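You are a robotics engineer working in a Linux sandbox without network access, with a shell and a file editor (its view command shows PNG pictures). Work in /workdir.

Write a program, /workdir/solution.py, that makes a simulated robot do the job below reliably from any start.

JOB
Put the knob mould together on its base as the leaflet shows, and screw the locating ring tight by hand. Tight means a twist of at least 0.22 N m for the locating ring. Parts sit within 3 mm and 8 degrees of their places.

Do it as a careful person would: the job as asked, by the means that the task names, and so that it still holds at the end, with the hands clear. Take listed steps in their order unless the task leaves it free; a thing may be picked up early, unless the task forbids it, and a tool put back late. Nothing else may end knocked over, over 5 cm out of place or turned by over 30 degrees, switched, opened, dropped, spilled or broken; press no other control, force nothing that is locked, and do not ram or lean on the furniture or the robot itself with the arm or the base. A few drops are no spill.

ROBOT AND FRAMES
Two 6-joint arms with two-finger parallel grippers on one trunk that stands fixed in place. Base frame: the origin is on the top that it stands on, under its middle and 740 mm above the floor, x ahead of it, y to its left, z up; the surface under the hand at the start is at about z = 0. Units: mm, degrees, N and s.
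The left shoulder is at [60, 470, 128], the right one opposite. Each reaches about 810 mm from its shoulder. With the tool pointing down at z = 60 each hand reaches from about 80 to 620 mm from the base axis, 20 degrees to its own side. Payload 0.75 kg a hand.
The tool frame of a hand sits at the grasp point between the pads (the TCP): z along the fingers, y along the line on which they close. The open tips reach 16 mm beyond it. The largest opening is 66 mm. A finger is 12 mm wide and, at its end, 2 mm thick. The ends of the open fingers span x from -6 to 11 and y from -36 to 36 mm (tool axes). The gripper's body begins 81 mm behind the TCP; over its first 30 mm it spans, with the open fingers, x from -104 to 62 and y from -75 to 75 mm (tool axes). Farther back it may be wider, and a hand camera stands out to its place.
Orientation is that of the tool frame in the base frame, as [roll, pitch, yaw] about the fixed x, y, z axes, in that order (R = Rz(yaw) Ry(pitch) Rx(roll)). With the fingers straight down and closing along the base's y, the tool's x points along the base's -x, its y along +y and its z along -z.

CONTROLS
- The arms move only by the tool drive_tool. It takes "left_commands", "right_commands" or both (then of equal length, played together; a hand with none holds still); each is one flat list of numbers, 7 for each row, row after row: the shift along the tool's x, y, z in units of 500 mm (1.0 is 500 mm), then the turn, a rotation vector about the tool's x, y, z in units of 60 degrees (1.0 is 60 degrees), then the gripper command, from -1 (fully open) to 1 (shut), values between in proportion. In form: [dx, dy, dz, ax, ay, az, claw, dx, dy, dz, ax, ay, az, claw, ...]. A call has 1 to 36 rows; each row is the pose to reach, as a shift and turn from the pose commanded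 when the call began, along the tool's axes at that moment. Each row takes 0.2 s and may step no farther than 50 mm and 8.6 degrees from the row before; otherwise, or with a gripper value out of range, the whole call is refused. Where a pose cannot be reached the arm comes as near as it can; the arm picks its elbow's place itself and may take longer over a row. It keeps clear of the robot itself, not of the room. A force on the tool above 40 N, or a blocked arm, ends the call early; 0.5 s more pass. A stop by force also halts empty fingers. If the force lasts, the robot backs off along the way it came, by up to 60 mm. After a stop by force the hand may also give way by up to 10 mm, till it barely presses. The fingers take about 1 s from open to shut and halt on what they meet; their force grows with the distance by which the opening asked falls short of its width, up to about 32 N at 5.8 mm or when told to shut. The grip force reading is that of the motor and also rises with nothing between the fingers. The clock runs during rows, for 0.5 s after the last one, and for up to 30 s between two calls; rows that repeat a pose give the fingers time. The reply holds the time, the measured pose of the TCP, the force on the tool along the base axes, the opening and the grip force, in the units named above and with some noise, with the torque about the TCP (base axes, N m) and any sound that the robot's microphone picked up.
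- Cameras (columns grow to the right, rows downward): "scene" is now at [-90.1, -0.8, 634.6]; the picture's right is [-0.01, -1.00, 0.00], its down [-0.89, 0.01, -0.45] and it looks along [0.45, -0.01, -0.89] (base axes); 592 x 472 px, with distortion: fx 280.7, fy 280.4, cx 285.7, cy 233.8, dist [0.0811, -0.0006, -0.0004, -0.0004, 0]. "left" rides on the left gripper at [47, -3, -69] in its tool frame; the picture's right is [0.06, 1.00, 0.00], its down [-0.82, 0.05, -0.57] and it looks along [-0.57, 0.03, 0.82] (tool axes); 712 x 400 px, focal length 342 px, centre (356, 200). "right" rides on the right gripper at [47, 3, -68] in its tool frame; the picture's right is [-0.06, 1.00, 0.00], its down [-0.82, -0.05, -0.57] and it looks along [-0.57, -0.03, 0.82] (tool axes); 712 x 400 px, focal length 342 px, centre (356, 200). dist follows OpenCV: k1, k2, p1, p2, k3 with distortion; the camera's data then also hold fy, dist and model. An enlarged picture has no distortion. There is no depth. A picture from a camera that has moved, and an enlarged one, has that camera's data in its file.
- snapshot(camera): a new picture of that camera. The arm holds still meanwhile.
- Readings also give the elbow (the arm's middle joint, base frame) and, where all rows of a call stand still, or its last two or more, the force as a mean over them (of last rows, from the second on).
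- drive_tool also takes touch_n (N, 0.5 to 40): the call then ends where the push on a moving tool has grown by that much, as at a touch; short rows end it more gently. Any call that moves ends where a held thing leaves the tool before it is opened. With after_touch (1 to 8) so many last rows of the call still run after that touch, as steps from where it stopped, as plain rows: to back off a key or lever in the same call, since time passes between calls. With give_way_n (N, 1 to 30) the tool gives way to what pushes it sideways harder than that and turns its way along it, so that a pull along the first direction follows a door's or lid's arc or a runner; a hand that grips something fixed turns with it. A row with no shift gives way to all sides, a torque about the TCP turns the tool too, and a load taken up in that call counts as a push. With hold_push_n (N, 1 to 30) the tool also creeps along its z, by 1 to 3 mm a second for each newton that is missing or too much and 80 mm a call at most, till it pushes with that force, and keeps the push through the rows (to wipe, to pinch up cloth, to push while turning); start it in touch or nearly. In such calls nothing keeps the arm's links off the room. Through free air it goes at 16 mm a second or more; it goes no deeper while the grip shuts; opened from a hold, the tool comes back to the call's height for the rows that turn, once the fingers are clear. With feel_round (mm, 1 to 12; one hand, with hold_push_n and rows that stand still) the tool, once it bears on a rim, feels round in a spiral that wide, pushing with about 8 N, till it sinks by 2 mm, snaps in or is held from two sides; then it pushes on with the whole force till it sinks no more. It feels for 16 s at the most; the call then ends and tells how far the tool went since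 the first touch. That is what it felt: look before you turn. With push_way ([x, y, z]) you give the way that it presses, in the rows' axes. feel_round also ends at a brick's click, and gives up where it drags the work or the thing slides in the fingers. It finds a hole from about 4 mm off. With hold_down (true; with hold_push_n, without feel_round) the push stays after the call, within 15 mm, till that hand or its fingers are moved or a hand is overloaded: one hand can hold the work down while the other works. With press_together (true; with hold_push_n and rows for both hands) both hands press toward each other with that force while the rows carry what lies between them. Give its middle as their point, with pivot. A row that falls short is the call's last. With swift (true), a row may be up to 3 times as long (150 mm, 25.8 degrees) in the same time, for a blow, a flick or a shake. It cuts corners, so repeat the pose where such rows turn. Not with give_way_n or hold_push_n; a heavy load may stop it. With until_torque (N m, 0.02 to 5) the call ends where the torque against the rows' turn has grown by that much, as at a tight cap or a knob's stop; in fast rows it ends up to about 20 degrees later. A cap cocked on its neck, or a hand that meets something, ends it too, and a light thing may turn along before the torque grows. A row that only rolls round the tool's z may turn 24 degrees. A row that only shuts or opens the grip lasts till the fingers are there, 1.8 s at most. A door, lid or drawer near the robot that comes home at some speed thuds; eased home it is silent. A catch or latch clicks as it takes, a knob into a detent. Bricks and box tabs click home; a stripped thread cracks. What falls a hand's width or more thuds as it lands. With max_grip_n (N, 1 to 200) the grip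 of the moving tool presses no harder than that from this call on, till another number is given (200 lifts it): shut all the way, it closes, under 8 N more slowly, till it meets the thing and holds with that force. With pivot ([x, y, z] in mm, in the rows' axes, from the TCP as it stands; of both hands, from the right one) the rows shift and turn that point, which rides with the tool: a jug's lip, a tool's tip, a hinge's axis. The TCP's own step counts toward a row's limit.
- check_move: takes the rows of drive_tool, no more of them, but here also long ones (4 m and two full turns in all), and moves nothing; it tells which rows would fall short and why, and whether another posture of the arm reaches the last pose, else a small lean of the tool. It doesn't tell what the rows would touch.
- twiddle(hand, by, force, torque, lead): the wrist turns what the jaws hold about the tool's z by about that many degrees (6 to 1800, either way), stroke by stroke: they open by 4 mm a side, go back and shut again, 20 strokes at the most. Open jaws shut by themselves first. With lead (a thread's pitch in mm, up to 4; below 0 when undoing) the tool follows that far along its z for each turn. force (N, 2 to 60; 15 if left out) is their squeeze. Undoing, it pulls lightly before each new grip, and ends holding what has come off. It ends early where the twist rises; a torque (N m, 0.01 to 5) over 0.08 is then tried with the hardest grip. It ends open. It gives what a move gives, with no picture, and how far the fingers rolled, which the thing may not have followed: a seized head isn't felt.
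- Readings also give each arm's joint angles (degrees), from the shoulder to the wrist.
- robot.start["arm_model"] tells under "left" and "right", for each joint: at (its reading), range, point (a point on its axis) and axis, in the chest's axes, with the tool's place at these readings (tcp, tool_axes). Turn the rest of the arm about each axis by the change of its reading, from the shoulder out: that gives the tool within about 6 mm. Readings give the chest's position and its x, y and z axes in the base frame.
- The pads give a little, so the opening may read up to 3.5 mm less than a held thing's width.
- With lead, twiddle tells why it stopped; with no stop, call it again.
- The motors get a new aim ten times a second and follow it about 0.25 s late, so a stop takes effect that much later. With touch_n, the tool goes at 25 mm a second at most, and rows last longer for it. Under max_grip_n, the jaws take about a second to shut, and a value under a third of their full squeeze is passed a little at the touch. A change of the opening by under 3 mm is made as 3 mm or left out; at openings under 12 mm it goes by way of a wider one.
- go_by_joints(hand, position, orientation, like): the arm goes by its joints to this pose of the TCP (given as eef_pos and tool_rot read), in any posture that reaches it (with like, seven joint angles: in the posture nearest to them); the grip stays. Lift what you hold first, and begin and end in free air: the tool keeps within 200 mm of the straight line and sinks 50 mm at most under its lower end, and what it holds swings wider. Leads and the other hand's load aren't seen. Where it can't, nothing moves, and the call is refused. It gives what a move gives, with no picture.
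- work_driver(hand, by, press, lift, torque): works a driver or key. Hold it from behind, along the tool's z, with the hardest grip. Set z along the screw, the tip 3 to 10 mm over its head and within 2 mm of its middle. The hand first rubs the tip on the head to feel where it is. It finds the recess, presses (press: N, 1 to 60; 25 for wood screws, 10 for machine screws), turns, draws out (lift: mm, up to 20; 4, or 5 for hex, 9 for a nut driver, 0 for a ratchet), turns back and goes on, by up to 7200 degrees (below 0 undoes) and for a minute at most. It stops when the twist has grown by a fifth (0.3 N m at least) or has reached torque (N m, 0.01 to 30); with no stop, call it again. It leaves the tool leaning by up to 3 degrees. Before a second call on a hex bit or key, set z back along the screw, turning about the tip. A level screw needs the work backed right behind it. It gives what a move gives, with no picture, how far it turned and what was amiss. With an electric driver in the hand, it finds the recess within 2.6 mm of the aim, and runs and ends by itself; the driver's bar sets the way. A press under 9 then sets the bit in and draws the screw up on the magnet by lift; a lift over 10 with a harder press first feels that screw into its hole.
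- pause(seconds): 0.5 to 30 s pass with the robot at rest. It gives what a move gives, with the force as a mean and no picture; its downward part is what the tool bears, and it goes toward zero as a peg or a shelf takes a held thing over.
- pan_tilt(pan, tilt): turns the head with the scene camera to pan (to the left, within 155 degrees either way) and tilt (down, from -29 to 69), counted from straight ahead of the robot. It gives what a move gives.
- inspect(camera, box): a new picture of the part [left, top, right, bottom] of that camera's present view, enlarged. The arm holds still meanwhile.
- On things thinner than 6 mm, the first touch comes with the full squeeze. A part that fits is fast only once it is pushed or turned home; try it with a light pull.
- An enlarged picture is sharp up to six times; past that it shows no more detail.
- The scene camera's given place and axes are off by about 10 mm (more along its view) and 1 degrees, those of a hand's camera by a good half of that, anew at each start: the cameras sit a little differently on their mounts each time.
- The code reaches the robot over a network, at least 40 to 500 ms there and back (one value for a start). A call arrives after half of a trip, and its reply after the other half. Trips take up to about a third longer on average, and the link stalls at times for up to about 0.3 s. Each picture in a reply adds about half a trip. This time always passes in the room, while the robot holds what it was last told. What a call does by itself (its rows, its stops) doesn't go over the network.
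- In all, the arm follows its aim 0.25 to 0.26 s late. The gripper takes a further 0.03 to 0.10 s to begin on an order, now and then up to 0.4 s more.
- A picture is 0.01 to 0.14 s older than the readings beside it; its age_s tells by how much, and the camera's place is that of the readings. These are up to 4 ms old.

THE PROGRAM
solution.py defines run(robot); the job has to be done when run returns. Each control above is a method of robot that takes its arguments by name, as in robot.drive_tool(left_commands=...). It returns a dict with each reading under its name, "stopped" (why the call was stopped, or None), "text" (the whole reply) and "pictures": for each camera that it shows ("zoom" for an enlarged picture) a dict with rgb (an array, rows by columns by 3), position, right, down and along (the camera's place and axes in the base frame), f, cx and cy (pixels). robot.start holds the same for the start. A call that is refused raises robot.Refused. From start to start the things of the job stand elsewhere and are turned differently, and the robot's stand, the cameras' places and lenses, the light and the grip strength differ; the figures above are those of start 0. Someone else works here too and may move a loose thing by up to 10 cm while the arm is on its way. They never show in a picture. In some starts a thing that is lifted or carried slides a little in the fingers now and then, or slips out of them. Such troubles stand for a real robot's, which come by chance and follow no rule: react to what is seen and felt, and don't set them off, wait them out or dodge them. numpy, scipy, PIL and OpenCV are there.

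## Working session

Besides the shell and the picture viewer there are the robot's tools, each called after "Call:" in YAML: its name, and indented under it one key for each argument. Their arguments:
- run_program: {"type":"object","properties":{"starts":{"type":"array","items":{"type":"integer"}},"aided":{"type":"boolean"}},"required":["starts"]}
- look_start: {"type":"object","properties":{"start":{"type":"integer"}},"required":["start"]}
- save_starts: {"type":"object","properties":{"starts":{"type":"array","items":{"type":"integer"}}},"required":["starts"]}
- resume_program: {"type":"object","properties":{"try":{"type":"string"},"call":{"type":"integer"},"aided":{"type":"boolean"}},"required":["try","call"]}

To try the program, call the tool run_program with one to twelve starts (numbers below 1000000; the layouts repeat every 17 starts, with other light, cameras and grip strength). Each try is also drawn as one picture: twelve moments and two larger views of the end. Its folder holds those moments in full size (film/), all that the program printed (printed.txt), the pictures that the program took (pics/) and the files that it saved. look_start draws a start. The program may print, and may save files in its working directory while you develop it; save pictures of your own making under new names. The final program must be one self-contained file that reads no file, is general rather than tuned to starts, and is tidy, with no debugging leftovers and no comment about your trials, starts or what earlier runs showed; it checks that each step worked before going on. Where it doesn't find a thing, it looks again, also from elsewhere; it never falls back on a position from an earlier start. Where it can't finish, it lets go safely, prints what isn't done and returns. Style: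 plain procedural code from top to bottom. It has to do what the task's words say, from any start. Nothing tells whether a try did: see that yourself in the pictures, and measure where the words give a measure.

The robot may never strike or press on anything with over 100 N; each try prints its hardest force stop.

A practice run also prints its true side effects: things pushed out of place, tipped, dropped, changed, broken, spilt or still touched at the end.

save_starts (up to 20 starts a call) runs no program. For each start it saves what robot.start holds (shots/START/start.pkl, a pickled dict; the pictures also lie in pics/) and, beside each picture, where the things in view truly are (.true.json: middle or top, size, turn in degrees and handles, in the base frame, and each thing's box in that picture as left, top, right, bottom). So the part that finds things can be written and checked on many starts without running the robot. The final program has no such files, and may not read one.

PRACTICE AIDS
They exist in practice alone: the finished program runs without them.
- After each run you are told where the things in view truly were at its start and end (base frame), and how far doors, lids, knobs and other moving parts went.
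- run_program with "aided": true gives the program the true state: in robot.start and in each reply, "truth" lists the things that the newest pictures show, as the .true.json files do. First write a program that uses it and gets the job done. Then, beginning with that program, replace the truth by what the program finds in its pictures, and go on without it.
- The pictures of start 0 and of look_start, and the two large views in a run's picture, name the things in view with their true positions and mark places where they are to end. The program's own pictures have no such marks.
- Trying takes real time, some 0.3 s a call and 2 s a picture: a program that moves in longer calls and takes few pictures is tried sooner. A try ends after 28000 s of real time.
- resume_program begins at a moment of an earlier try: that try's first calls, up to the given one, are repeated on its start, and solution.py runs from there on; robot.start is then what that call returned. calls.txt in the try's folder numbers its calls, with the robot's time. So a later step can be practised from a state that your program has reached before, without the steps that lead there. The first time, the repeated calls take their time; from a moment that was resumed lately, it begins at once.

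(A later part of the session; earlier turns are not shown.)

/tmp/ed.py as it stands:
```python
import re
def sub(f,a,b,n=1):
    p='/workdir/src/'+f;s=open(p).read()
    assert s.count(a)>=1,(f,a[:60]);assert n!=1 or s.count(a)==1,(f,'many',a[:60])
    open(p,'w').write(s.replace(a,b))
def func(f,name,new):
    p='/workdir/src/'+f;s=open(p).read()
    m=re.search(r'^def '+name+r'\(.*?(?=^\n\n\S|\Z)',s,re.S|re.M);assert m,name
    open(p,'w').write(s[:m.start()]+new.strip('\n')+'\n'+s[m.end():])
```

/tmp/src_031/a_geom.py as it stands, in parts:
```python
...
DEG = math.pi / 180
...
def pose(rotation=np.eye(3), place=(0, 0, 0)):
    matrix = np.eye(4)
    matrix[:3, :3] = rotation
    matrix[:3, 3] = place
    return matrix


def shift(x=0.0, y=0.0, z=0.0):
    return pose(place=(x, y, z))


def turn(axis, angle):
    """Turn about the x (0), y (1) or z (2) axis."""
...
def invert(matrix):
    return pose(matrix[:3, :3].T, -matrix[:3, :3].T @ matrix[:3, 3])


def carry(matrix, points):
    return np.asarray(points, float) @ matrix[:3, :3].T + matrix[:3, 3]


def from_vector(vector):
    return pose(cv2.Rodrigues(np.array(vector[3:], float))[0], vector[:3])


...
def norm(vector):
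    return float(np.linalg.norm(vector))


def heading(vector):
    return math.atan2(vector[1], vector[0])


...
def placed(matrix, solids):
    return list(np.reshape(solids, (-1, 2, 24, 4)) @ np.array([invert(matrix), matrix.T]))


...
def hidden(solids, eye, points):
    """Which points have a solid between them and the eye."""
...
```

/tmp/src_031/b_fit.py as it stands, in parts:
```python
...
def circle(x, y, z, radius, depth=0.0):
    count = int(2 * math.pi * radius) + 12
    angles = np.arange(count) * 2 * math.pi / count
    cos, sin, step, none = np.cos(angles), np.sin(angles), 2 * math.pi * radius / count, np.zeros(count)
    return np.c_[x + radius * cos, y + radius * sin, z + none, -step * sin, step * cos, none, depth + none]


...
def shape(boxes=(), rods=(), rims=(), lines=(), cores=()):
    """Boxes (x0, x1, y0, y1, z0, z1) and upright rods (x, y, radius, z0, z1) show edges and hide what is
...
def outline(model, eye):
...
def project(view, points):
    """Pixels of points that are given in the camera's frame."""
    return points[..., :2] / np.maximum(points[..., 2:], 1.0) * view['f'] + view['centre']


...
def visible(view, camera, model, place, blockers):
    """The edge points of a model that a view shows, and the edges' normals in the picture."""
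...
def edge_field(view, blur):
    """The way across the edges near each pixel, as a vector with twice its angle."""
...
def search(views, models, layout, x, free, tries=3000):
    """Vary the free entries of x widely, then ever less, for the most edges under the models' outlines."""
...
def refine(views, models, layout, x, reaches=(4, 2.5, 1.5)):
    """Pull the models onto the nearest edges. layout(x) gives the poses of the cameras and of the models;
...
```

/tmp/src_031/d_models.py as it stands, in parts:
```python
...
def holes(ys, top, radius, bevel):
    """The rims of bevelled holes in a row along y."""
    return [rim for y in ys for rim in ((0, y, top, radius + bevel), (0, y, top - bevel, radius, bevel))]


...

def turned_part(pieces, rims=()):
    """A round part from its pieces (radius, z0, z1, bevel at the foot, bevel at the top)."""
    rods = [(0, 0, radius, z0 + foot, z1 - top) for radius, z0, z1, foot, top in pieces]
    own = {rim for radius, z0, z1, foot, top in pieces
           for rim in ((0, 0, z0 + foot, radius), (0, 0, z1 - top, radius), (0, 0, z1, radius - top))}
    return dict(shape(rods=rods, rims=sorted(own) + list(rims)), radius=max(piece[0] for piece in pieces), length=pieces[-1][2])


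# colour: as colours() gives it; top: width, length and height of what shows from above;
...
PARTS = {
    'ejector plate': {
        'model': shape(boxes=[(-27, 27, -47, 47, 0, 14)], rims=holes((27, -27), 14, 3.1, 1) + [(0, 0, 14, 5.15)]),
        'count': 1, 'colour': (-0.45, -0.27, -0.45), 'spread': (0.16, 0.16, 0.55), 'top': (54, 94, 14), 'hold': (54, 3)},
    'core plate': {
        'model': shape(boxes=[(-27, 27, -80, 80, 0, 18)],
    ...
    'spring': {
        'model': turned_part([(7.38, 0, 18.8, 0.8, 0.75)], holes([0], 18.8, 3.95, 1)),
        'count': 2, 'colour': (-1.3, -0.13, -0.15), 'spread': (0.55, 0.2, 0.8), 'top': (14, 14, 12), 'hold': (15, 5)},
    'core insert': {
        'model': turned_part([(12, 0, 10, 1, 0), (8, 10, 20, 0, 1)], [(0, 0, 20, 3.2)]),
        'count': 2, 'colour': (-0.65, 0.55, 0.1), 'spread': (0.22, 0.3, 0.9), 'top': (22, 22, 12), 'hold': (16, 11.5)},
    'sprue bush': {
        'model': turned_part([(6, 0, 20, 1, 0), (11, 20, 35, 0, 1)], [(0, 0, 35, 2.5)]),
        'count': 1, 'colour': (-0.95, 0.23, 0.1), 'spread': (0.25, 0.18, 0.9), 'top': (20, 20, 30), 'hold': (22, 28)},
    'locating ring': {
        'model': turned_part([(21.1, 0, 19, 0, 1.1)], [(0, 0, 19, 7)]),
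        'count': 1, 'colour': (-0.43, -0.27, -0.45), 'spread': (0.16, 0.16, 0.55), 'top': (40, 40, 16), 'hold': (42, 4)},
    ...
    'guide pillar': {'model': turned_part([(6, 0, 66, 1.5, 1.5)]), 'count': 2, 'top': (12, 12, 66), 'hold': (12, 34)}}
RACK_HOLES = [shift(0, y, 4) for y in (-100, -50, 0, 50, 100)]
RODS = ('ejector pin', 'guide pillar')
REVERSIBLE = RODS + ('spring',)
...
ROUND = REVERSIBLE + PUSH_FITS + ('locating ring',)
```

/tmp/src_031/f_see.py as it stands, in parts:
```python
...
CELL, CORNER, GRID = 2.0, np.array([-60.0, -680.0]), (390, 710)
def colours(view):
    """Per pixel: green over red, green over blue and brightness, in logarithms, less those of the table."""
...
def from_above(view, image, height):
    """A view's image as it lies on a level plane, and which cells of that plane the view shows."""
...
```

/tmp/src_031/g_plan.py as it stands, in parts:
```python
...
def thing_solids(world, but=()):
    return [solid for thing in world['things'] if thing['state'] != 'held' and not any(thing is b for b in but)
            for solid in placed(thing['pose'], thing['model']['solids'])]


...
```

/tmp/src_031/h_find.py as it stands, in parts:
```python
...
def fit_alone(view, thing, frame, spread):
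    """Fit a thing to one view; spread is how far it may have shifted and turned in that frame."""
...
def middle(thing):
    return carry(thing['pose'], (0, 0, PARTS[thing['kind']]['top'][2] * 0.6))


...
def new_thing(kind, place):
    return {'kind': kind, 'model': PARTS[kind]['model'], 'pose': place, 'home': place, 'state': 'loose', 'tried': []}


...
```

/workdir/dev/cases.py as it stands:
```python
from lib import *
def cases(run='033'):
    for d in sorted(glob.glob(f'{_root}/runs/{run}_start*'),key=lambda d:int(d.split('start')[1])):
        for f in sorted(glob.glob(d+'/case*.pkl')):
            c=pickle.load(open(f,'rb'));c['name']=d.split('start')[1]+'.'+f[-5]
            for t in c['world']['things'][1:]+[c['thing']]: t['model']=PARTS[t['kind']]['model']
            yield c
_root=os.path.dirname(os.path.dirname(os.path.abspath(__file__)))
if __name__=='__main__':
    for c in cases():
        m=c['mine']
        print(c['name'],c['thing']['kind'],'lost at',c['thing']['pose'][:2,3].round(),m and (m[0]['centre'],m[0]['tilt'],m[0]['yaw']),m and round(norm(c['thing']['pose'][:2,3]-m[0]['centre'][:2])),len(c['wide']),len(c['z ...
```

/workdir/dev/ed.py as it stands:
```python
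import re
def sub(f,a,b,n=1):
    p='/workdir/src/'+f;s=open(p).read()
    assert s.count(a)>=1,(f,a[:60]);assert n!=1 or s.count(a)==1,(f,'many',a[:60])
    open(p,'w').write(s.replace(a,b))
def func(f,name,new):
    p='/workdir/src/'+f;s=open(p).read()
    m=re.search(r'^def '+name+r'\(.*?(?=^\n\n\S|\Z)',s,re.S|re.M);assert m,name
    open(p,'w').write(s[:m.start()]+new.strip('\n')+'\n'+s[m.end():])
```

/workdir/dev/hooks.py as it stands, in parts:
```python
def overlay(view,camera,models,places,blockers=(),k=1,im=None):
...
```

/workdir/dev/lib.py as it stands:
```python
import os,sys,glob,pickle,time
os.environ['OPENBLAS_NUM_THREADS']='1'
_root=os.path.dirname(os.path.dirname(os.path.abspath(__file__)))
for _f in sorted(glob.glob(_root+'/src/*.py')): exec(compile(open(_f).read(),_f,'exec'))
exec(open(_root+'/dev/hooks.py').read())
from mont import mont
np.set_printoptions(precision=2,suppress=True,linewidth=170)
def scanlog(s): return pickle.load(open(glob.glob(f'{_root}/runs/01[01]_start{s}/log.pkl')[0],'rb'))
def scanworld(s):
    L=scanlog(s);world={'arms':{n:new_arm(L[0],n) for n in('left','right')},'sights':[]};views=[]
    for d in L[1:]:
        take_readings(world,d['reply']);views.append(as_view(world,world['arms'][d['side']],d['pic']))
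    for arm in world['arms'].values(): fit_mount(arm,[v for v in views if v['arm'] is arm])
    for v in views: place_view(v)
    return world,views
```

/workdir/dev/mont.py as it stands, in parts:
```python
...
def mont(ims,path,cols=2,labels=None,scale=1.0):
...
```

View /tmp/a.png

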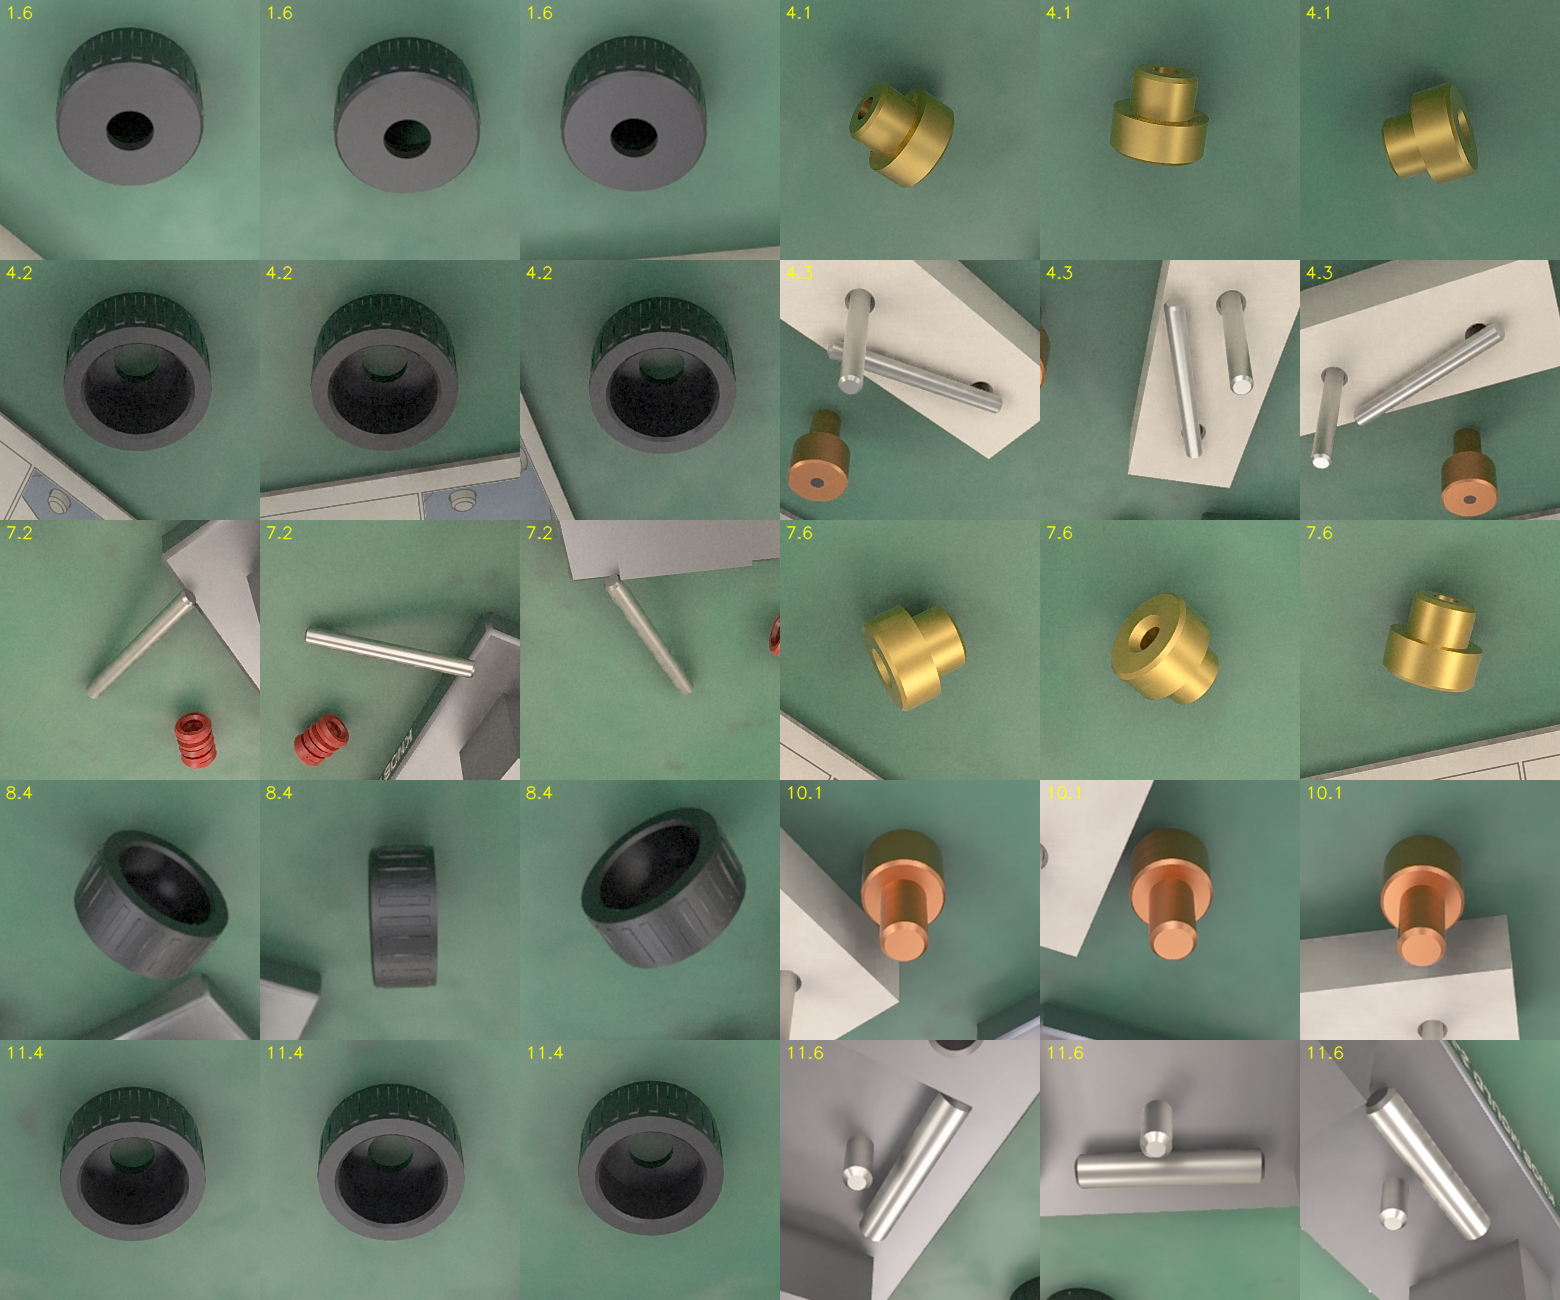

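```bash
cd /workdir/dev; cp -r ../src /tmp/src_033; python - <<'E'
from ed import *
func('d_models.py','turned_part','''
def turned_part(pieces, rims=()):
    """A round part from its pieces (radius, z0, z1, bevel at the foot, bevel at the top)."""
    rods = [(0, 0, radius, z0 + foot, z1 - top) for radius, z0, z1, foot, top in pieces]
    own = {rim for radius, z0, z1, foot, top in pieces
           for rim in ((0, 0, z0 + foot, radius), (0, 0, z1 - top, radius), (0, 0, z1, radius - top))}
    return dict(shape(rods=rods, rims=sorted(own) + list(rims)), radius=max(piece[0] for piece in pieces), length=pieces[-1][2])
''')
sub('d_models.py',"holes([0], 18.8, 3.95, 1))","holes([0], 18.8, 3.95, 1) + [(0, 0, 0, 4.95)])")
sub('d_models.py',"[(0, 0, 20, 3.2)])","[(0, 0, 20, 3.2), (0, 0, 0, 4.2)])")
sub('d_models.py',"[(0, 0, 35, 2.5)])","[(0, 0, 35, 2.5), (0, 0, 0, 4.5)])")
sub('d_models.py',"[(0, 0, 19, 7)])","[(0, 0, 19, 7), (0, 0, 0, 16.3)])")
sub('d_models.py',"RACK_HOLES =",'''
# Round parts that have fallen: how far their axes may slant when they come to rest.
RESTS = {'ejector pin': (0, 68, 90), 'guide pillar': (0, 68, 90), 'spring': (0, 90), 'core insert': (0, 90, 114, 180),
         'sprue bush': (0, 76, 90, 180), 'locating ring': (0, 90, 180)}
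RACK_HOLES =''')
E
cat > new1.py <<'E'
def resting(kind, point, yaw, slant):
    """The pose of a round part whose axis slants so far, with its middle over a point of what it rests on."""
    model = PARTS[kind]['model']
    place = turn(2, yaw) @ turn(1, slant) @ shift(z=-model['length'] / 2)
    return shift(*point) @ shift(z=-carry(place, model['edges'][:, :3])[:, 2].min()) @ place


def floor_heights(world, points):
    """The height of the known things at these places on the table."""
    floor = np.zeros(GRID, np.float32)
    for _, corners in sorted(thing_solids(world), key=lambda solid: solid[1, :, 2].max()):
        cells = np.int32((corners[:, 1::-1] - CORNER[::-1]) / CELL + 0.5)
        cv2.fillConvexPoly(floor, cv2.convexHull(cells), float(corners[:, 2].max()))
    return floor[tuple(np.clip((points - CORNER) / CELL + 0.5, 0, np.array(GRID) - 1).astype(int).T)]


def strange_edges(world, view, kind, point):
    """The edge field of a view without the edges of known things, and where it is in sight."""
    scale = view['f'] / carry(invert(view['camera']), point)[2]
    field, solids = edge_field(view, 1.4 * scale) * max(1.0, scale), thing_solids(world)
    if kind not in RODS:
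        field *= np.minimum(1, 4 * cv2.GaussianBlur(likeness(view, PARTS[kind]), (0, 0), 3 * scale))[..., None]
    for thing in world['things']:
        points, _ = visible(view, view['camera'], thing['model'], thing['pose'], solids)
        for pixel in project(view, carry(invert(view['camera']) @ thing['pose'], points)):
            cv2.circle(field, np.int32(pixel + 0.5), int(3.2 * scale + 0.5), (0, 0), -1)
    return np.dstack([field, np.ones(field.shape[:2], np.float32)]) * table_in_sight(view)[..., None]


def likely_rests(world, views, kind, point, reach, step):
    """Slide the outline of a round part, in each way that it can rest, over the views round a point.
    Returns the best pose for each way with its merit, the likeliest first."""
    model, steps = PARTS[kind]['model'], np.arange(-reach, reach + 1, step)
    offsets = np.reshape(np.meshgrid(steps, steps), (2, -1)).T
    offsets = np.float32(np.c_[offsets, floor_heights(world, offsets + point[:2])])
    fields, found = [strange_edges(world, view, kind, point) for view in views], []
    for slant in RESTS[kind]:
        for yaw in range(0, 1 if slant % 180 == 0 else 180 if slant == 90 and kind in REVERSIBLE else 360, 10 if kind in RODS else 20):
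            place, merit, shown = resting(kind, point * (1, 1, 0), yaw * DEG, slant * DEG), 0, 0
            for view, field in zip(views, fields):
                edges = outline(model, carry(invert(place), view['camera'][:3, 3]))
                edges = edges[~hidden(placed(place, model['solids']), view['camera'][:3, 3], carry(place, edges[:, :3]))]
                edges, relative = edges[::len(edges) // 40 + 1], invert(view['camera']) @ place
                near = carry(relative, edges[:, :3])
                dx, dy = (project(view, near + edges[:, 3:6] @ relative[:3, :3].T) - project(view, near)).T
                length = np.hypot(dx, dy) + 1e-6
                weights = np.float32(np.c_[(dy * dy - dx * dx) / length, -2 * dx * dy / length, length] / length.sum())
                pixels = project(view, np.float32(near) + (offsets @ np.float32(view['camera'][:3, :3]))[:, None])
                met = (cv2.remap(field, np.float32(pixels), None, cv2.INTER_LINEAR) * weights).sum(1).reshape(len(steps), -1, 3)
                merit, shown = merit + cv2.dilate(met[..., 0] + met[..., 1], np.ones((3, 3))), shown + met[..., 2]
            merit = cv2.blur(merit / np.maximum(shown, 1.5), (3, 3))
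            found.append((float(merit.max()), shift(*offsets[merit.argmax()]) @ place))
    return sorted(found, key=lambda one: -one[0])
def likeness(view,part): return np.exp(-(((colours(view) - np.float32(part['colour'])) / np.float32(part['spread'])) ** 2).sum(2))
def table_in_sight(view):
    from_above(view,view['rgb'][...,0],0);return view['table']
E
cat > t31.py <<'E'
from cases import *
exec(open('new1.py').read())
mode=sys.argv[1];want=sys.argv[2:]
for c in cases():
    kind=c['thing']['kind']
    if kind not in ROUND or not c['mine'] or want and c['name'] not in want: continue
    m=c['mine'][0];w=c['world'];t0=time.time()
    if kind in RODS and m['tilt']<5: continue
    if mode=='wide': f=likely_rests(w,c['wide'],kind,middle(c['thing'])*(1,1,0),210,3)
    else: f=likely_rests(w,c['zoom'][:2],kind,c['point'],40,2)
    L=PARTS[kind]['model']['length']
    d=[norm(carry(p,(0,0,L/2))[:2]-m['centre'][:2]) for _,p in f]
    ok=[k for k in range(len(f)) if d[k]<10];bad=[k for k in range(len(f)) if d[k]>25]
    print(c['name'],kind[-6:],m['tilt'],'away',round(norm(c['thing']['pose'][:2,3]-m['centre'][:2])),'| true',ok and (ok[0],round(f[ok[0]][0],2),round(math.acos(f[ok[0]][1][2,2])/DEG)),'false',bad and (bad[0],round(f[bad[0]][0],2)),round(time.time()-t0,1),'s')
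E
timeout 550 python t31.py zoom
```

```text
1.1 e bush 0 away 14 | true (0, 0.74, 0) false (2, 0.38) 0.7 s
1.3 spring 0 away 27 | true (0, 1.63, 0) false [] 0.4 s
1.4 or pin 90 away 13 | true (0, 1.04, 90) false (15, 0.36) 0.8 s
1.5 insert 90 away 71 | true (0, 0.84, 114) false [] 0.8 s
1.6 g ring 0 away 252 | true (0, 0.81, 0) false [] 0.5 s
2.1 g ring 90 away 404 | true (0, 0.53, 90) false (10, 0.21) 0.6 s
2.3 e bush 90 away 102 | true (5, 0.54, 76) false (7, 0.46) 0.8 s
2.4 or pin 90 away 81 | true (0, 1.46, 90) false (24, 0.22) 0.8 s
2.5 insert 0 away 75 | true (0, 1.05, 0) false [] 0.6 s
2.6 spring 0 away 16 | true (0, 1.48, 0) false [] 0.3 s
4.1 insert 90 away 29 | true (0, 0.59, 90) false [] 0.6 s
4.2 g ring 180 away 151 | true (0, 0.54, 180) false [] 0.4 s
4.3 or pin 90 away 102 | true (0, 1.17, 90) false (15, 0.44) 0.6 s
4.4 e bush 90 away 115 | true (2, 0.51, 90) false (32, 0.17) 0.6 s
4.6 spring 90 away 125 | true (0, 0.86, 90) false [] 0.3 s
6.1 or pin 90 away 40 | true (0, 1.33, 90) false (25, 0.16) 0.6 s
6.2 spring 90 away 48 | true (0, 0.99, 90) false [] 0.3 s
6.4 insert 0 away 17 | true (0, 0.84, 0) false [] 0.6 s
6.5 e bush 90 away 53 | true (1, 0.51, 90) false (16, 0.29) 0.6 s
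6.6 g ring 0 away 53 | true (0, 0.84, 0) false [] 0.4 s
7.1 spring 90 away 59 | true (0, 0.81, 90) false [] 0.3 s
7.2 or pin 105 away 60 | true (0, 1.01, 90) false (19, 0.29) 0.7 s
7.3 e bush 90 away 88 | true (9, 0.34, 90) false (1, 0.56) 0.6 s
7.4 g ring 0 away 83 | true (0, 0.73, 0) false [] 0.4 s
7.5 pillar 90 away 35 | true (0, 0.99, 90) false (21, 0.22) 0.7 s
7.6 insert 114 away 121 | true (0, 0.68, 114) false [] 0.6 s
8.3 spring 0 away 69 | true (0, 1.54, 0) false [] 0.4 s
8.4 g ring 90 away 102 | true (0, 0.68, 90) false [] 0.4 s
8.5 insert 0 away 3 | true (0, 0.89, 0) false [] 0.6 s
8.6 e bush 90 away 40 | true (1, 0.52, 76) false (3, 0.49) 0.6 s
10.1 e bush 180 away 92 | true (0, 0.69, 180) false [] 0.6 s
10.2 insert 114 away 240 | true (0, 0.49, 114) false [] 0.6 s
11.2 e bush 90 away 168 | true (1, 0.57, 76) false (12, 0.41) 0.6 s
11.3 insert 0 away 233 | true (0, 0.8, 0) false [] 0.6 s
11.4 g ring 180 away 117 | true (0, 0.6, 180) false [] 0.4 s
11.5 spring 90 away 86 | true (0, 1.0, 90) false [] 0.3 s
11.6 pillar 90 away 62 | true (0, 0.98, 90) false (19, 0.34) 0.6 s
12.1 g ring 0 away 87 | true (0, 0.58, 0) false [] 0.4 s
12.2 spring 90 away 28 | true (0, 0.69, 90) false [] 0.3 s
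12.3 e bush 90 away 79 | true (2, 0.47, 76) false (9, 0.36) 0.6 s
12.4 insert 0 away 35 | true (0, 1.1, 0) false [] 0.6 s
13.1 spring 0 away 5 | true (0, 1.39, 0) false [] 0.3 s
13.3 or pin 90 away 135 | true (0, 1.43, 90) false (23, 0.16) 0.6 s
13.4 insert 0 away 34 | true (0, 0.79, 0) false [] 0.6 s
13.5 e bush 90 away 109 | true (7, 0.38, 90) false (10, 0.34) 0.6 s
```

```bash
cd /workdir/dev; python - <<'E'
s=open('new1.py').read()
s=s.replace("""    field, solids = edge_field(view, 1.4 * scale) * max(1.0, scale), thing_solids(world)
""","""    field, solids = edge_field(view, 1.4 * scale), thing_solids(world)
    field /= np.maximum(np.linalg.norm(field, axis=2, keepdims=True), 0.5 / max(1.0, scale))
""")
open('new1.py','w').write(s)
E
timeout 550 python t31.py zoom | grep -v "true (0.*false \[\]"; timeout 400 python t31.py wide
```

```text
1.1 e bush 0 away 14 | true (0, 0.53, 0) false (1, 0.34) 0.6 s
1.4 or pin 90 away 13 | true (0, 0.7, 90) false (5, 0.48) 0.6 s
2.1 g ring 90 away 404 | true (0, 0.55, 90) false (5, 0.32) 0.4 s
2.3 e bush 90 away 102 | true (0, 0.41, 76) false (5, 0.31) 0.6 s
2.4 or pin 90 away 81 | true (0, 0.84, 90) false (10, 0.54) 0.6 s
4.3 or pin 90 away 102 | true (0, 0.7, 90) false (13, 0.35) 0.6 s
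6.1 or pin 90 away 40 | true (0, 0.77, 90) false (20, 0.23) 0.6 s
6.5 e bush 90 away 53 | true (0, 0.4, 90) false (4, 0.28) 0.6 s
7.2 or pin 105 away 60 | true (0, 0.71, 90) false (15, 0.36) 0.6 s
7.3 e bush 90 away 88 | true (2, 0.26, 90) false (3, 0.26) 0.6 s
7.5 pillar 90 away 35 | true (0, 0.79, 90) false (19, 0.23) 0.6 s
8.6 e bush 90 away 40 | true (0, 0.43, 76) false (4, 0.31) 0.6 s
11.2 e bush 90 away 168 | true (0, 0.46, 76) false (5, 0.33) 0.5 s
11.6 pillar 90 away 62 | true (0, 0.68, 90) false (13, 0.36) 0.5 s
12.3 e bush 90 away 79 | true (0, 0.37, 90) false (6, 0.25) 0.6 s
13.3 or pin 90 away 135 | true (0, 0.79, 90) false (17, 0.29) 0.6 s
13.5 e bush 90 away 109 | true (1, 0.3, 90) false (33, 0.1) 0.6 s
1.1 e bush 0 away 14 | true (0, 0.58, 0) false (1, 0.34) 4.6 s
1.3 spring 0 away 27 | true (0, 0.84, 0) false [] 1.4 s
1.4 or pin 90 away 13 | true (16, 0.51, 90) false (0, 0.79) 6.4 s
1.5 insert 90 away 71 | true (1, 0.38, 114) false (35, 0.13) 4.6 s
1.6 g ring 0 away 252 | true [] false (0, 0.26) 2.6 s
2.1 g ring 90 away 404 | true [] false (0, 0.28) 2.4 s
2.3 e bush 90 away 102 | true (1, 0.23, 90) false (8, 0.18) 4.3 s
2.4 or pin 90 away 81 | true (2, 0.84, 90) false (0, 0.89) 6.0 s
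2.5 insert 0 away 75 | true (0, 0.71, 0) false [] 4.3 s
2.6 spring 0 away 16 | true (0, 0.84, 0) false [] 1.3 s
4.1 insert 90 away 29 | true (0, 0.33, 114) false [] 4.0 s
4.2 g ring 180 away 151 | true (0, 0.57, 180) false (11, 0.22) 2.3 s
4.3 or pin 90 away 102 | true [] false (0, 0.9) 5.8 s
4.4 e bush 90 away 115 | true (3, 0.25, 90) false (18, 0.16) 4.2 s
4.6 spring 90 away 125 | true (0, 0.5, 90) false [] 1.2 s
6.1 or pin 90 away 40 | true (7, 0.71, 90) false (0, 0.88) 5.8 s
6.2 spring 90 away 48 | true (0, 0.48, 90) false [] 1.2 s
6.4 insert 0 away 17 | true (0, 0.67, 0) false [] 4.1 s
6.5 e bush 90 away 53 | true (2, 0.25, 90) false [] 4.2 s
6.6 g ring 0 away 53 | true (0, 0.73, 0) false (12, 0.19) 2.4 s
7.1 spring 90 away 59 | true (0, 0.6, 90) false [] 1.3 s
7.2 or pin 105 away 60 | true (15, 0.56, 90) false (0, 0.86) 5.8 s
7.3 e bush 90 away 88 | true (7, 0.29, 90) false (6, 0.29) 4.3 s
7.4 g ring 0 away 83 | true (0, 0.63, 0) false [] 2.4 s
7.5 pillar 90 away 35 | true (1, 0.71, 90) false (0, 0.72) 5.8 s
7.6 insert 114 away 121 | true (0, 0.46, 114) false [] 4.5 s
8.3 spring 0 away 69 | true (0, 0.81, 0) false [] 1.3 s
8.4 g ring 90 away 102 | true (0, 0.32, 90) false (3, 0.26) 2.6 s
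8.5 insert 0 away 3 | true (0, 0.66, 0) false [] 4.9 s
8.6 e bush 90 away 40 | true (0, 0.41, 76) false (5, 0.29) 5.5 s
10.1 e bush 180 away 92 | true (0, 0.49, 180) false [] 5.5 s
10.2 insert 114 away 240 | true [] false (0, 0.11) 5.1 s
11.2 e bush 90 away 168 | true (2, 0.23, 90) false (7, 0.18) 5.1 s
11.3 insert 0 away 233 | true (2, 0.15, 114) false (1, 0.18) 5.3 s
11.4 g ring 180 away 117 | true (0, 0.56, 180) false (9, 0.26) 3.0 s
11.5 spring 90 away 86 | true (0, 0.6, 90) false [] 1.5 s
11.6 pillar 90 away 62 | true (5, 0.51, 90) false (0, 0.57) 6.6 s
12.1 g ring 0 away 87 | true (0, 0.52, 0) false [] 2.6 s
12.2 spring 90 away 28 | true (0, 0.52, 90) false [] 1.3 s
12.3 e bush 90 away 79 | true (2, 0.19, 90) false (0, 0.22) 4.4 s
12.4 insert 0 away 35 | true (0, 0.66, 0) false [] 4.4 s
13.1 spring 0 away 5 | true (0, 0.78, 0) false [] 1.3 s
13.3 or pin 90 away 135 | true [] false (0, 0.86) 5.9 s
13.4 insert 0 away 34 | true (0, 0.48, 0) false [] 4.2 s
13.5 e bush 90 away 109 | true (4, 0.23, 76) false (10, 0.2) 4.4 s
```

```bash
cd /workdir/dev; cat > t32.py <<'E'
from cases import *
exec(open('new1.py').read())
want=sys.argv[1:];ims=[]
for c in cases():
    kind=c['thing']['kind']
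    if c['name'] not in want: continue
    m=c['mine'][0];w=c['world'];pt=middle(c['thing'])*(1,1,0)
    f=likely_rests(w,c['wide'],kind,pt,210,3)
    for v in c['wide'][:2]:
        im=v['rgb'].copy();fl=strange_edges(w,v,kind,pt)
        im[...,2]=np.maximum(im[...,2],np.linalg.norm(fl[...,:2],axis=2)*255).astype(np.uint8);im[fl[...,2]<0.5]//=2
        for _,p in f[:6]: overlay(v,v['camera'],[PARTS[kind]['model']],[p],im=im)
        cv2.circle(im,project(v,carry(invert(v['camera']),m['centre'])).astype(int),30,(255,255,0));ims.append(im)
mont(ims,'/tmp/a.png',2)
E
python t32.py 1.4 4.3 7.2 13.3
```

```text
(no output)
```

View /tmp/a.png

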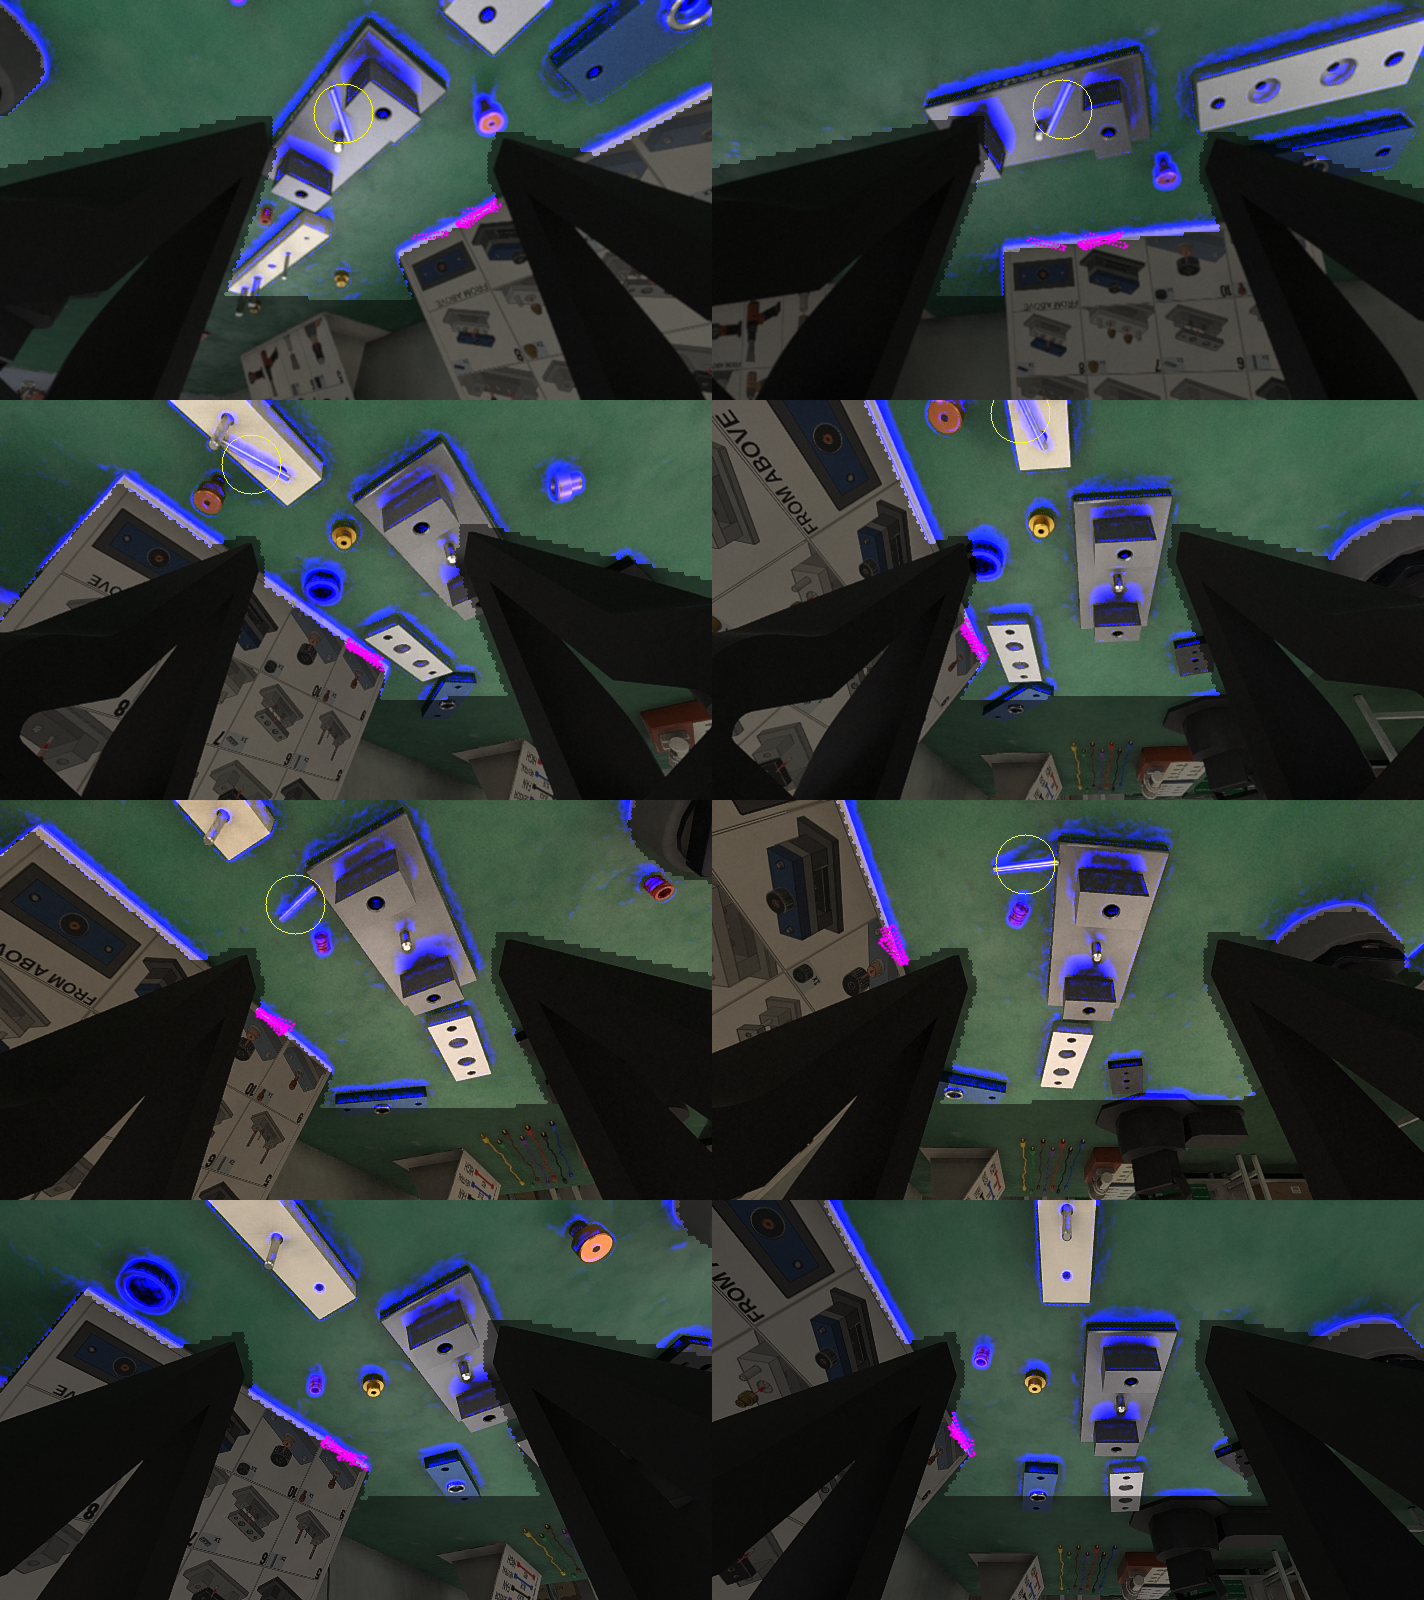

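```bash
cd /workdir/dev; python - <<'E'
s=open('new1.py').read()
s=s.replace("""    return np.dstack([field, np.ones(field.shape[:2], np.float32)]) * table_in_sight(view)[..., None]
""","""    shown = cv2.erode(table_in_sight(view), np.ones((int(20 * scale),) * 2))
    return np.dstack([field, np.ones(shown.shape, np.float32)]) * shown[..., None]
""")
s+='''
def fit_rest(views, kind, place):
    """Fit a round part to several views, whose cameras may be a little off. Returns its support and its pose."""
    thing = new_thing(kind, place)
    frame = shift(*middle(thing)) @ turn(2, heading(place[:, 2]))
    spread = np.array([2.5, 2.5, 1.5, 0.5 * DEG, *([0.5 * DEG] * 2 if abs(place[2, 2]) > 0.99 else [4 * DEG, 7 * DEG])])

    def layout(x):
        sways = np.r_[0, 0, 0, x[6:] * 2].reshape(-1, 3)
        return ([shift(*sway) @ view['camera'] for sway, view in zip(sways, views)],
                [frame @ from_vector(x[:6] * spread) @ invert(frame) @ place])
    x = np.r_[fit_alone(views[0], thing, frame, spread)['x'], np.zeros(3 * len(views) - 3)]
    fit = refine(views, [thing['model']], layout, search(views, [thing['model']], layout, x, range(6, len(x)), 1000), (6, 4, 2.5, 1.5))
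    fit['pose'], fit['cameras'] = layout(fit['x'])[1][0], layout(fit['x'])[0]
    return fit
'''
open('new1.py','w').write(s)
E
cat > t33.py <<'E'
from cases import *
exec(open('new1.py').read())
want=sys.argv[1:]
for c in cases():
    kind=c['thing']['kind']
    if kind not in ROUND or not c['mine'] or want and c['name'] not in want: continue
    m=c['mine'][0];w=c['world'];t0=time.time()
    if kind in RODS and m['tilt']<5: continue
    views=[dict(v,blockers=v['blockers']+thing_solids(w)) for v in c['zoom'][:2]]
    f=likely_rests(w,c['zoom'][:2],kind,c['point'],40,2)
    L=PARTS[kind]['model']['length']
    fits=[fit_rest(views,kind,p) for _,p in f[:8]]
    sc=[fi['support'][0]-0.004*fi['x']@fi['x'] for fi in fits];o=np.argsort(sc)[::-1]
    b=fits[o[0]]['pose'];other=[k for k in o if fits[k]['pose'][:3,2]@b[:3,2]<0.9]
    print(c['name'],kind[-6:],m['tilt'],'| rank',o[0],'sup %.2f sc %.2f'%(fits[o[0]]['support'][0],sc[o[0]]),'slant',round(math.acos(b[2,2])/DEG),'err',(carry(b,(0,0,L/2))-m['centre']).round(),'next %.2f'%(sc[other[0]] if other else 0),round(time.time()-t0),'s')
E
(timeout 560 python t33.py > /tmp/o1.txt 2>&1 &) ; timeout 500 python t31.py wide 1.4 2.4 4.3 6.1 7.2 7.5 11.6 13.3 12.3 7.3 11.3; sleep 150; cat /tmp/o1.txt
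```

```text
1.4 or pin 90 away 13 | true (6, 0.51, 90) false (0, 0.54) 6.2 s
2.4 or pin 90 away 81 | true (0, 0.84, 90) false (8, 0.64) 6.5 s
4.3 or pin 90 away 102 | true (0, 0.73, 90) false (9, 0.53) 6.2 s
6.1 or pin 90 away 40 | true (0, 0.71, 90) false (1, 0.66) 6.5 s
7.2 or pin 105 away 60 | true (0, 0.56, 90) false (7, 0.42) 6.3 s
7.3 e bush 90 away 88 | true (7, 0.29, 90) false (6, 0.29) 4.4 s
7.5 pillar 90 away 35 | true (0, 0.71, 90) false (10, 0.4) 6.4 s
11.3 insert 0 away 233 | true (2, 0.15, 114) false (1, 0.18) 4.7 s
11.6 pillar 90 away 62 | true (0, 0.51, 90) false (1, 0.44) 6.0 s
12.3 e bush 90 away 79 | true (2, 0.19, 90) false (0, 0.22) 4.6 s
13.3 or pin 90 away 135 | true [] false (0, 0.46) 6.4 s
1.1 e bush 0 | rank 0 sup 0.89 sc 0.88 slant 0 err [ 1. -6. -0.] next 0.15 2 s
1.3 spring 0 | rank 0 sup 0.81 sc 0.80 slant 0 err [ 1. -6. -2.] next 0.40 2 s
1.4 or pin 90 | rank 0 sup 0.92 sc 0.89 slant 90 err [ 1. -6. -2.] next 0.48 2 s
1.5 insert 90 | rank 4 sup 0.84 sc 0.83 slant 91 err [-2. -7.  1.] next 0.43 2 s
1.6 g ring 0 | rank 0 sup 0.88 sc 0.88 slant 0 err [-3. -5. -1.] next 0.57 3 s
2.1 g ring 90 | rank 1 sup 0.87 sc 0.86 slant 91 err [-3.  1.  1.] next 0.62 2 s
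2.3 e bush 90 | rank 2 sup 0.73 sc 0.72 slant 91 err [-6.  0.  0.] next 0.26 2 s
2.4 or pin 90 | rank 1 sup 0.74 sc 0.72 slant 93 err [-5. -2. -1.] next 0.65 2 s
2.5 insert 0 | rank 0 sup 0.94 sc 0.93 slant 0 err [-6.  1. -0.] next 0.61 2 s
2.6 spring 0 | rank 0 sup 0.84 sc 0.82 slant 0 err [-5.  2. -2.] next 0.39 2 s
4.1 insert 90 | rank 0 sup 0.91 sc 0.91 slant 90 err [-3. -1. -0.] next 0.37 2 s
4.2 g ring 180 | rank 1 sup 0.82 sc 0.82 slant 180 err [-4. -2. -3.] next 0.67 2 s
4.3 or pin 90 | rank 0 sup 0.71 sc 0.70 slant 90 err [-8. -3.  1.] next 0.55 2 s
4.4 e bush 90 | rank 0 sup 0.61 sc 0.60 slant 94 err [-2. -0. -0.] next 0.26 2 s
4.6 spring 90 | rank 0 sup 0.53 sc 0.50 slant 94 err [-5. -3. -0.] next 0.48 2 s
6.1 or pin 90 | rank 1 sup 0.68 sc 0.62 slant 87 err [ 0.  4. -2.] next 0.54 2 s
6.2 spring 90 | rank 0 sup 0.66 sc 0.64 slant 94 err [ 1.  2. -2.] next 0.43 2 s
6.4 insert 0 | rank 0 sup 0.94 sc 0.93 slant 0 err [2. 3. 1.] next 0.63 2 s
6.5 e bush 90 | rank 0 sup 0.73 sc 0.73 slant 90 err [1. 3. 0.] next 0.32 2 s
6.6 g ring 0 | rank 0 sup 0.87 sc 0.87 slant 0 err [2. 3. 0.] next 0.61 2 s
7.1 spring 90 | rank 0 sup 0.73 sc 0.71 slant 96 err [-2. -0. -1.] next 0.40 2 s
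7.2 or pin 105 | rank 0 sup 0.78 sc 0.66 slant 101 err [  2.   6. -10.] next 0.52 2 s
7.3 e bush 90 | rank 6 sup 0.80 sc 0.78 slant 90 err [ 0. -1.  1.] next 0.31 2 s
7.4 g ring 0 | rank 0 sup 0.91 sc 0.91 slant 0 err [ 2.  0. -2.] next 0.57 2 s
7.5 pillar 90 | rank 6 sup 0.80 sc 0.72 slant 90 err [ 0.  1. -1.] next 0.33 2 s
7.6 insert 114 | rank 6 sup 0.87 sc 0.86 slant 114 err [-1.  1.  0.] next 0.42 2 s
8.3 spring 0 | rank 0 sup 0.82 sc 0.81 slant 0 err [-5.  4. -2.] next 0.40 2 s
8.4 g ring 90 | rank 0 sup 0.82 sc 0.81 slant 90 err [-6.  2.  0.] next 0.62 3 s
8.5 insert 0 | rank 0 sup 0.97 sc 0.96 slant 0 err [-6.  2. -0.] next 0.58 2 s
8.6 e bush 90 | rank 2 sup 0.73 sc 0.72 slant 90 err [-6.  1. -0.] next 0.29 3 s
10.1 e bush 180 | rank 0 sup 0.77 sc 0.76 slant 180 err [ 0. -3. -1.] next 0.36 3 s
10.2 insert 114 | rank 0 sup 0.76 sc 0.75 slant 115 err [ 4. -0. -1.] next 0.35 3 s
11.2 e bush 90 | rank 2 sup 0.62 sc 0.60 slant 86 err [-2.  2.  0.] next 0.28 3 s
11.3 insert 0 | rank 0 sup 0.94 sc 0.92 slant 1 err [-1. -1.  2.] next 0.63 3 s
11.4 g ring 180 | rank 0 sup 0.86 sc 0.85 slant 180 err [-0.  0. -2.] next 0.64 3 s
11.5 spring 90 | rank 0 sup 0.57 sc 0.55 slant 94 err [-2. -3. -1.] next 0.42 2 s
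11.6 pillar 90 | rank 0 sup 0.79 sc 0.78 slant 91 err [-0. -1. -1.] next 0.40 2 s
12.1 g ring 0 | rank 0 sup 0.86 sc 0.83 slant 0 err [-2. -4. -4.] next 0.59 2 s
12.2 spring 90 | rank 1 sup 0.60 sc 0.58 slant 93 err [-0. -2. -1.] next 0.34 2 s
12.3 e bush 90 | rank 0 sup 0.73 sc 0.73 slant 90 err [-1. -2. -0.] next 0.28 2 s
12.4 insert 0 | rank 0 sup 0.94 sc 0.93 slant 0 err [-2. -3.  1.] next 0.63 2 s
13.1 spring 0 | rank 0 sup 0.87 sc 0.85 slant 0 err [ 1. -0. -3.] next 0.44 2 s
13.3 or pin 90 | rank 0 sup 0.78 sc 0.77 slant 90 err [-1. -2. -1.] next 0.59 2 s
13.4 insert 0 | rank 0 sup 0.95 sc 0.94 slant 0 err [ 2.  0. -0.] next 0.55 2 s
13.5 e bush 90 | rank 5 sup 0.82 sc 0.80 slant 90 err [ 1. -1.  0.] next 0.25 2 s
```

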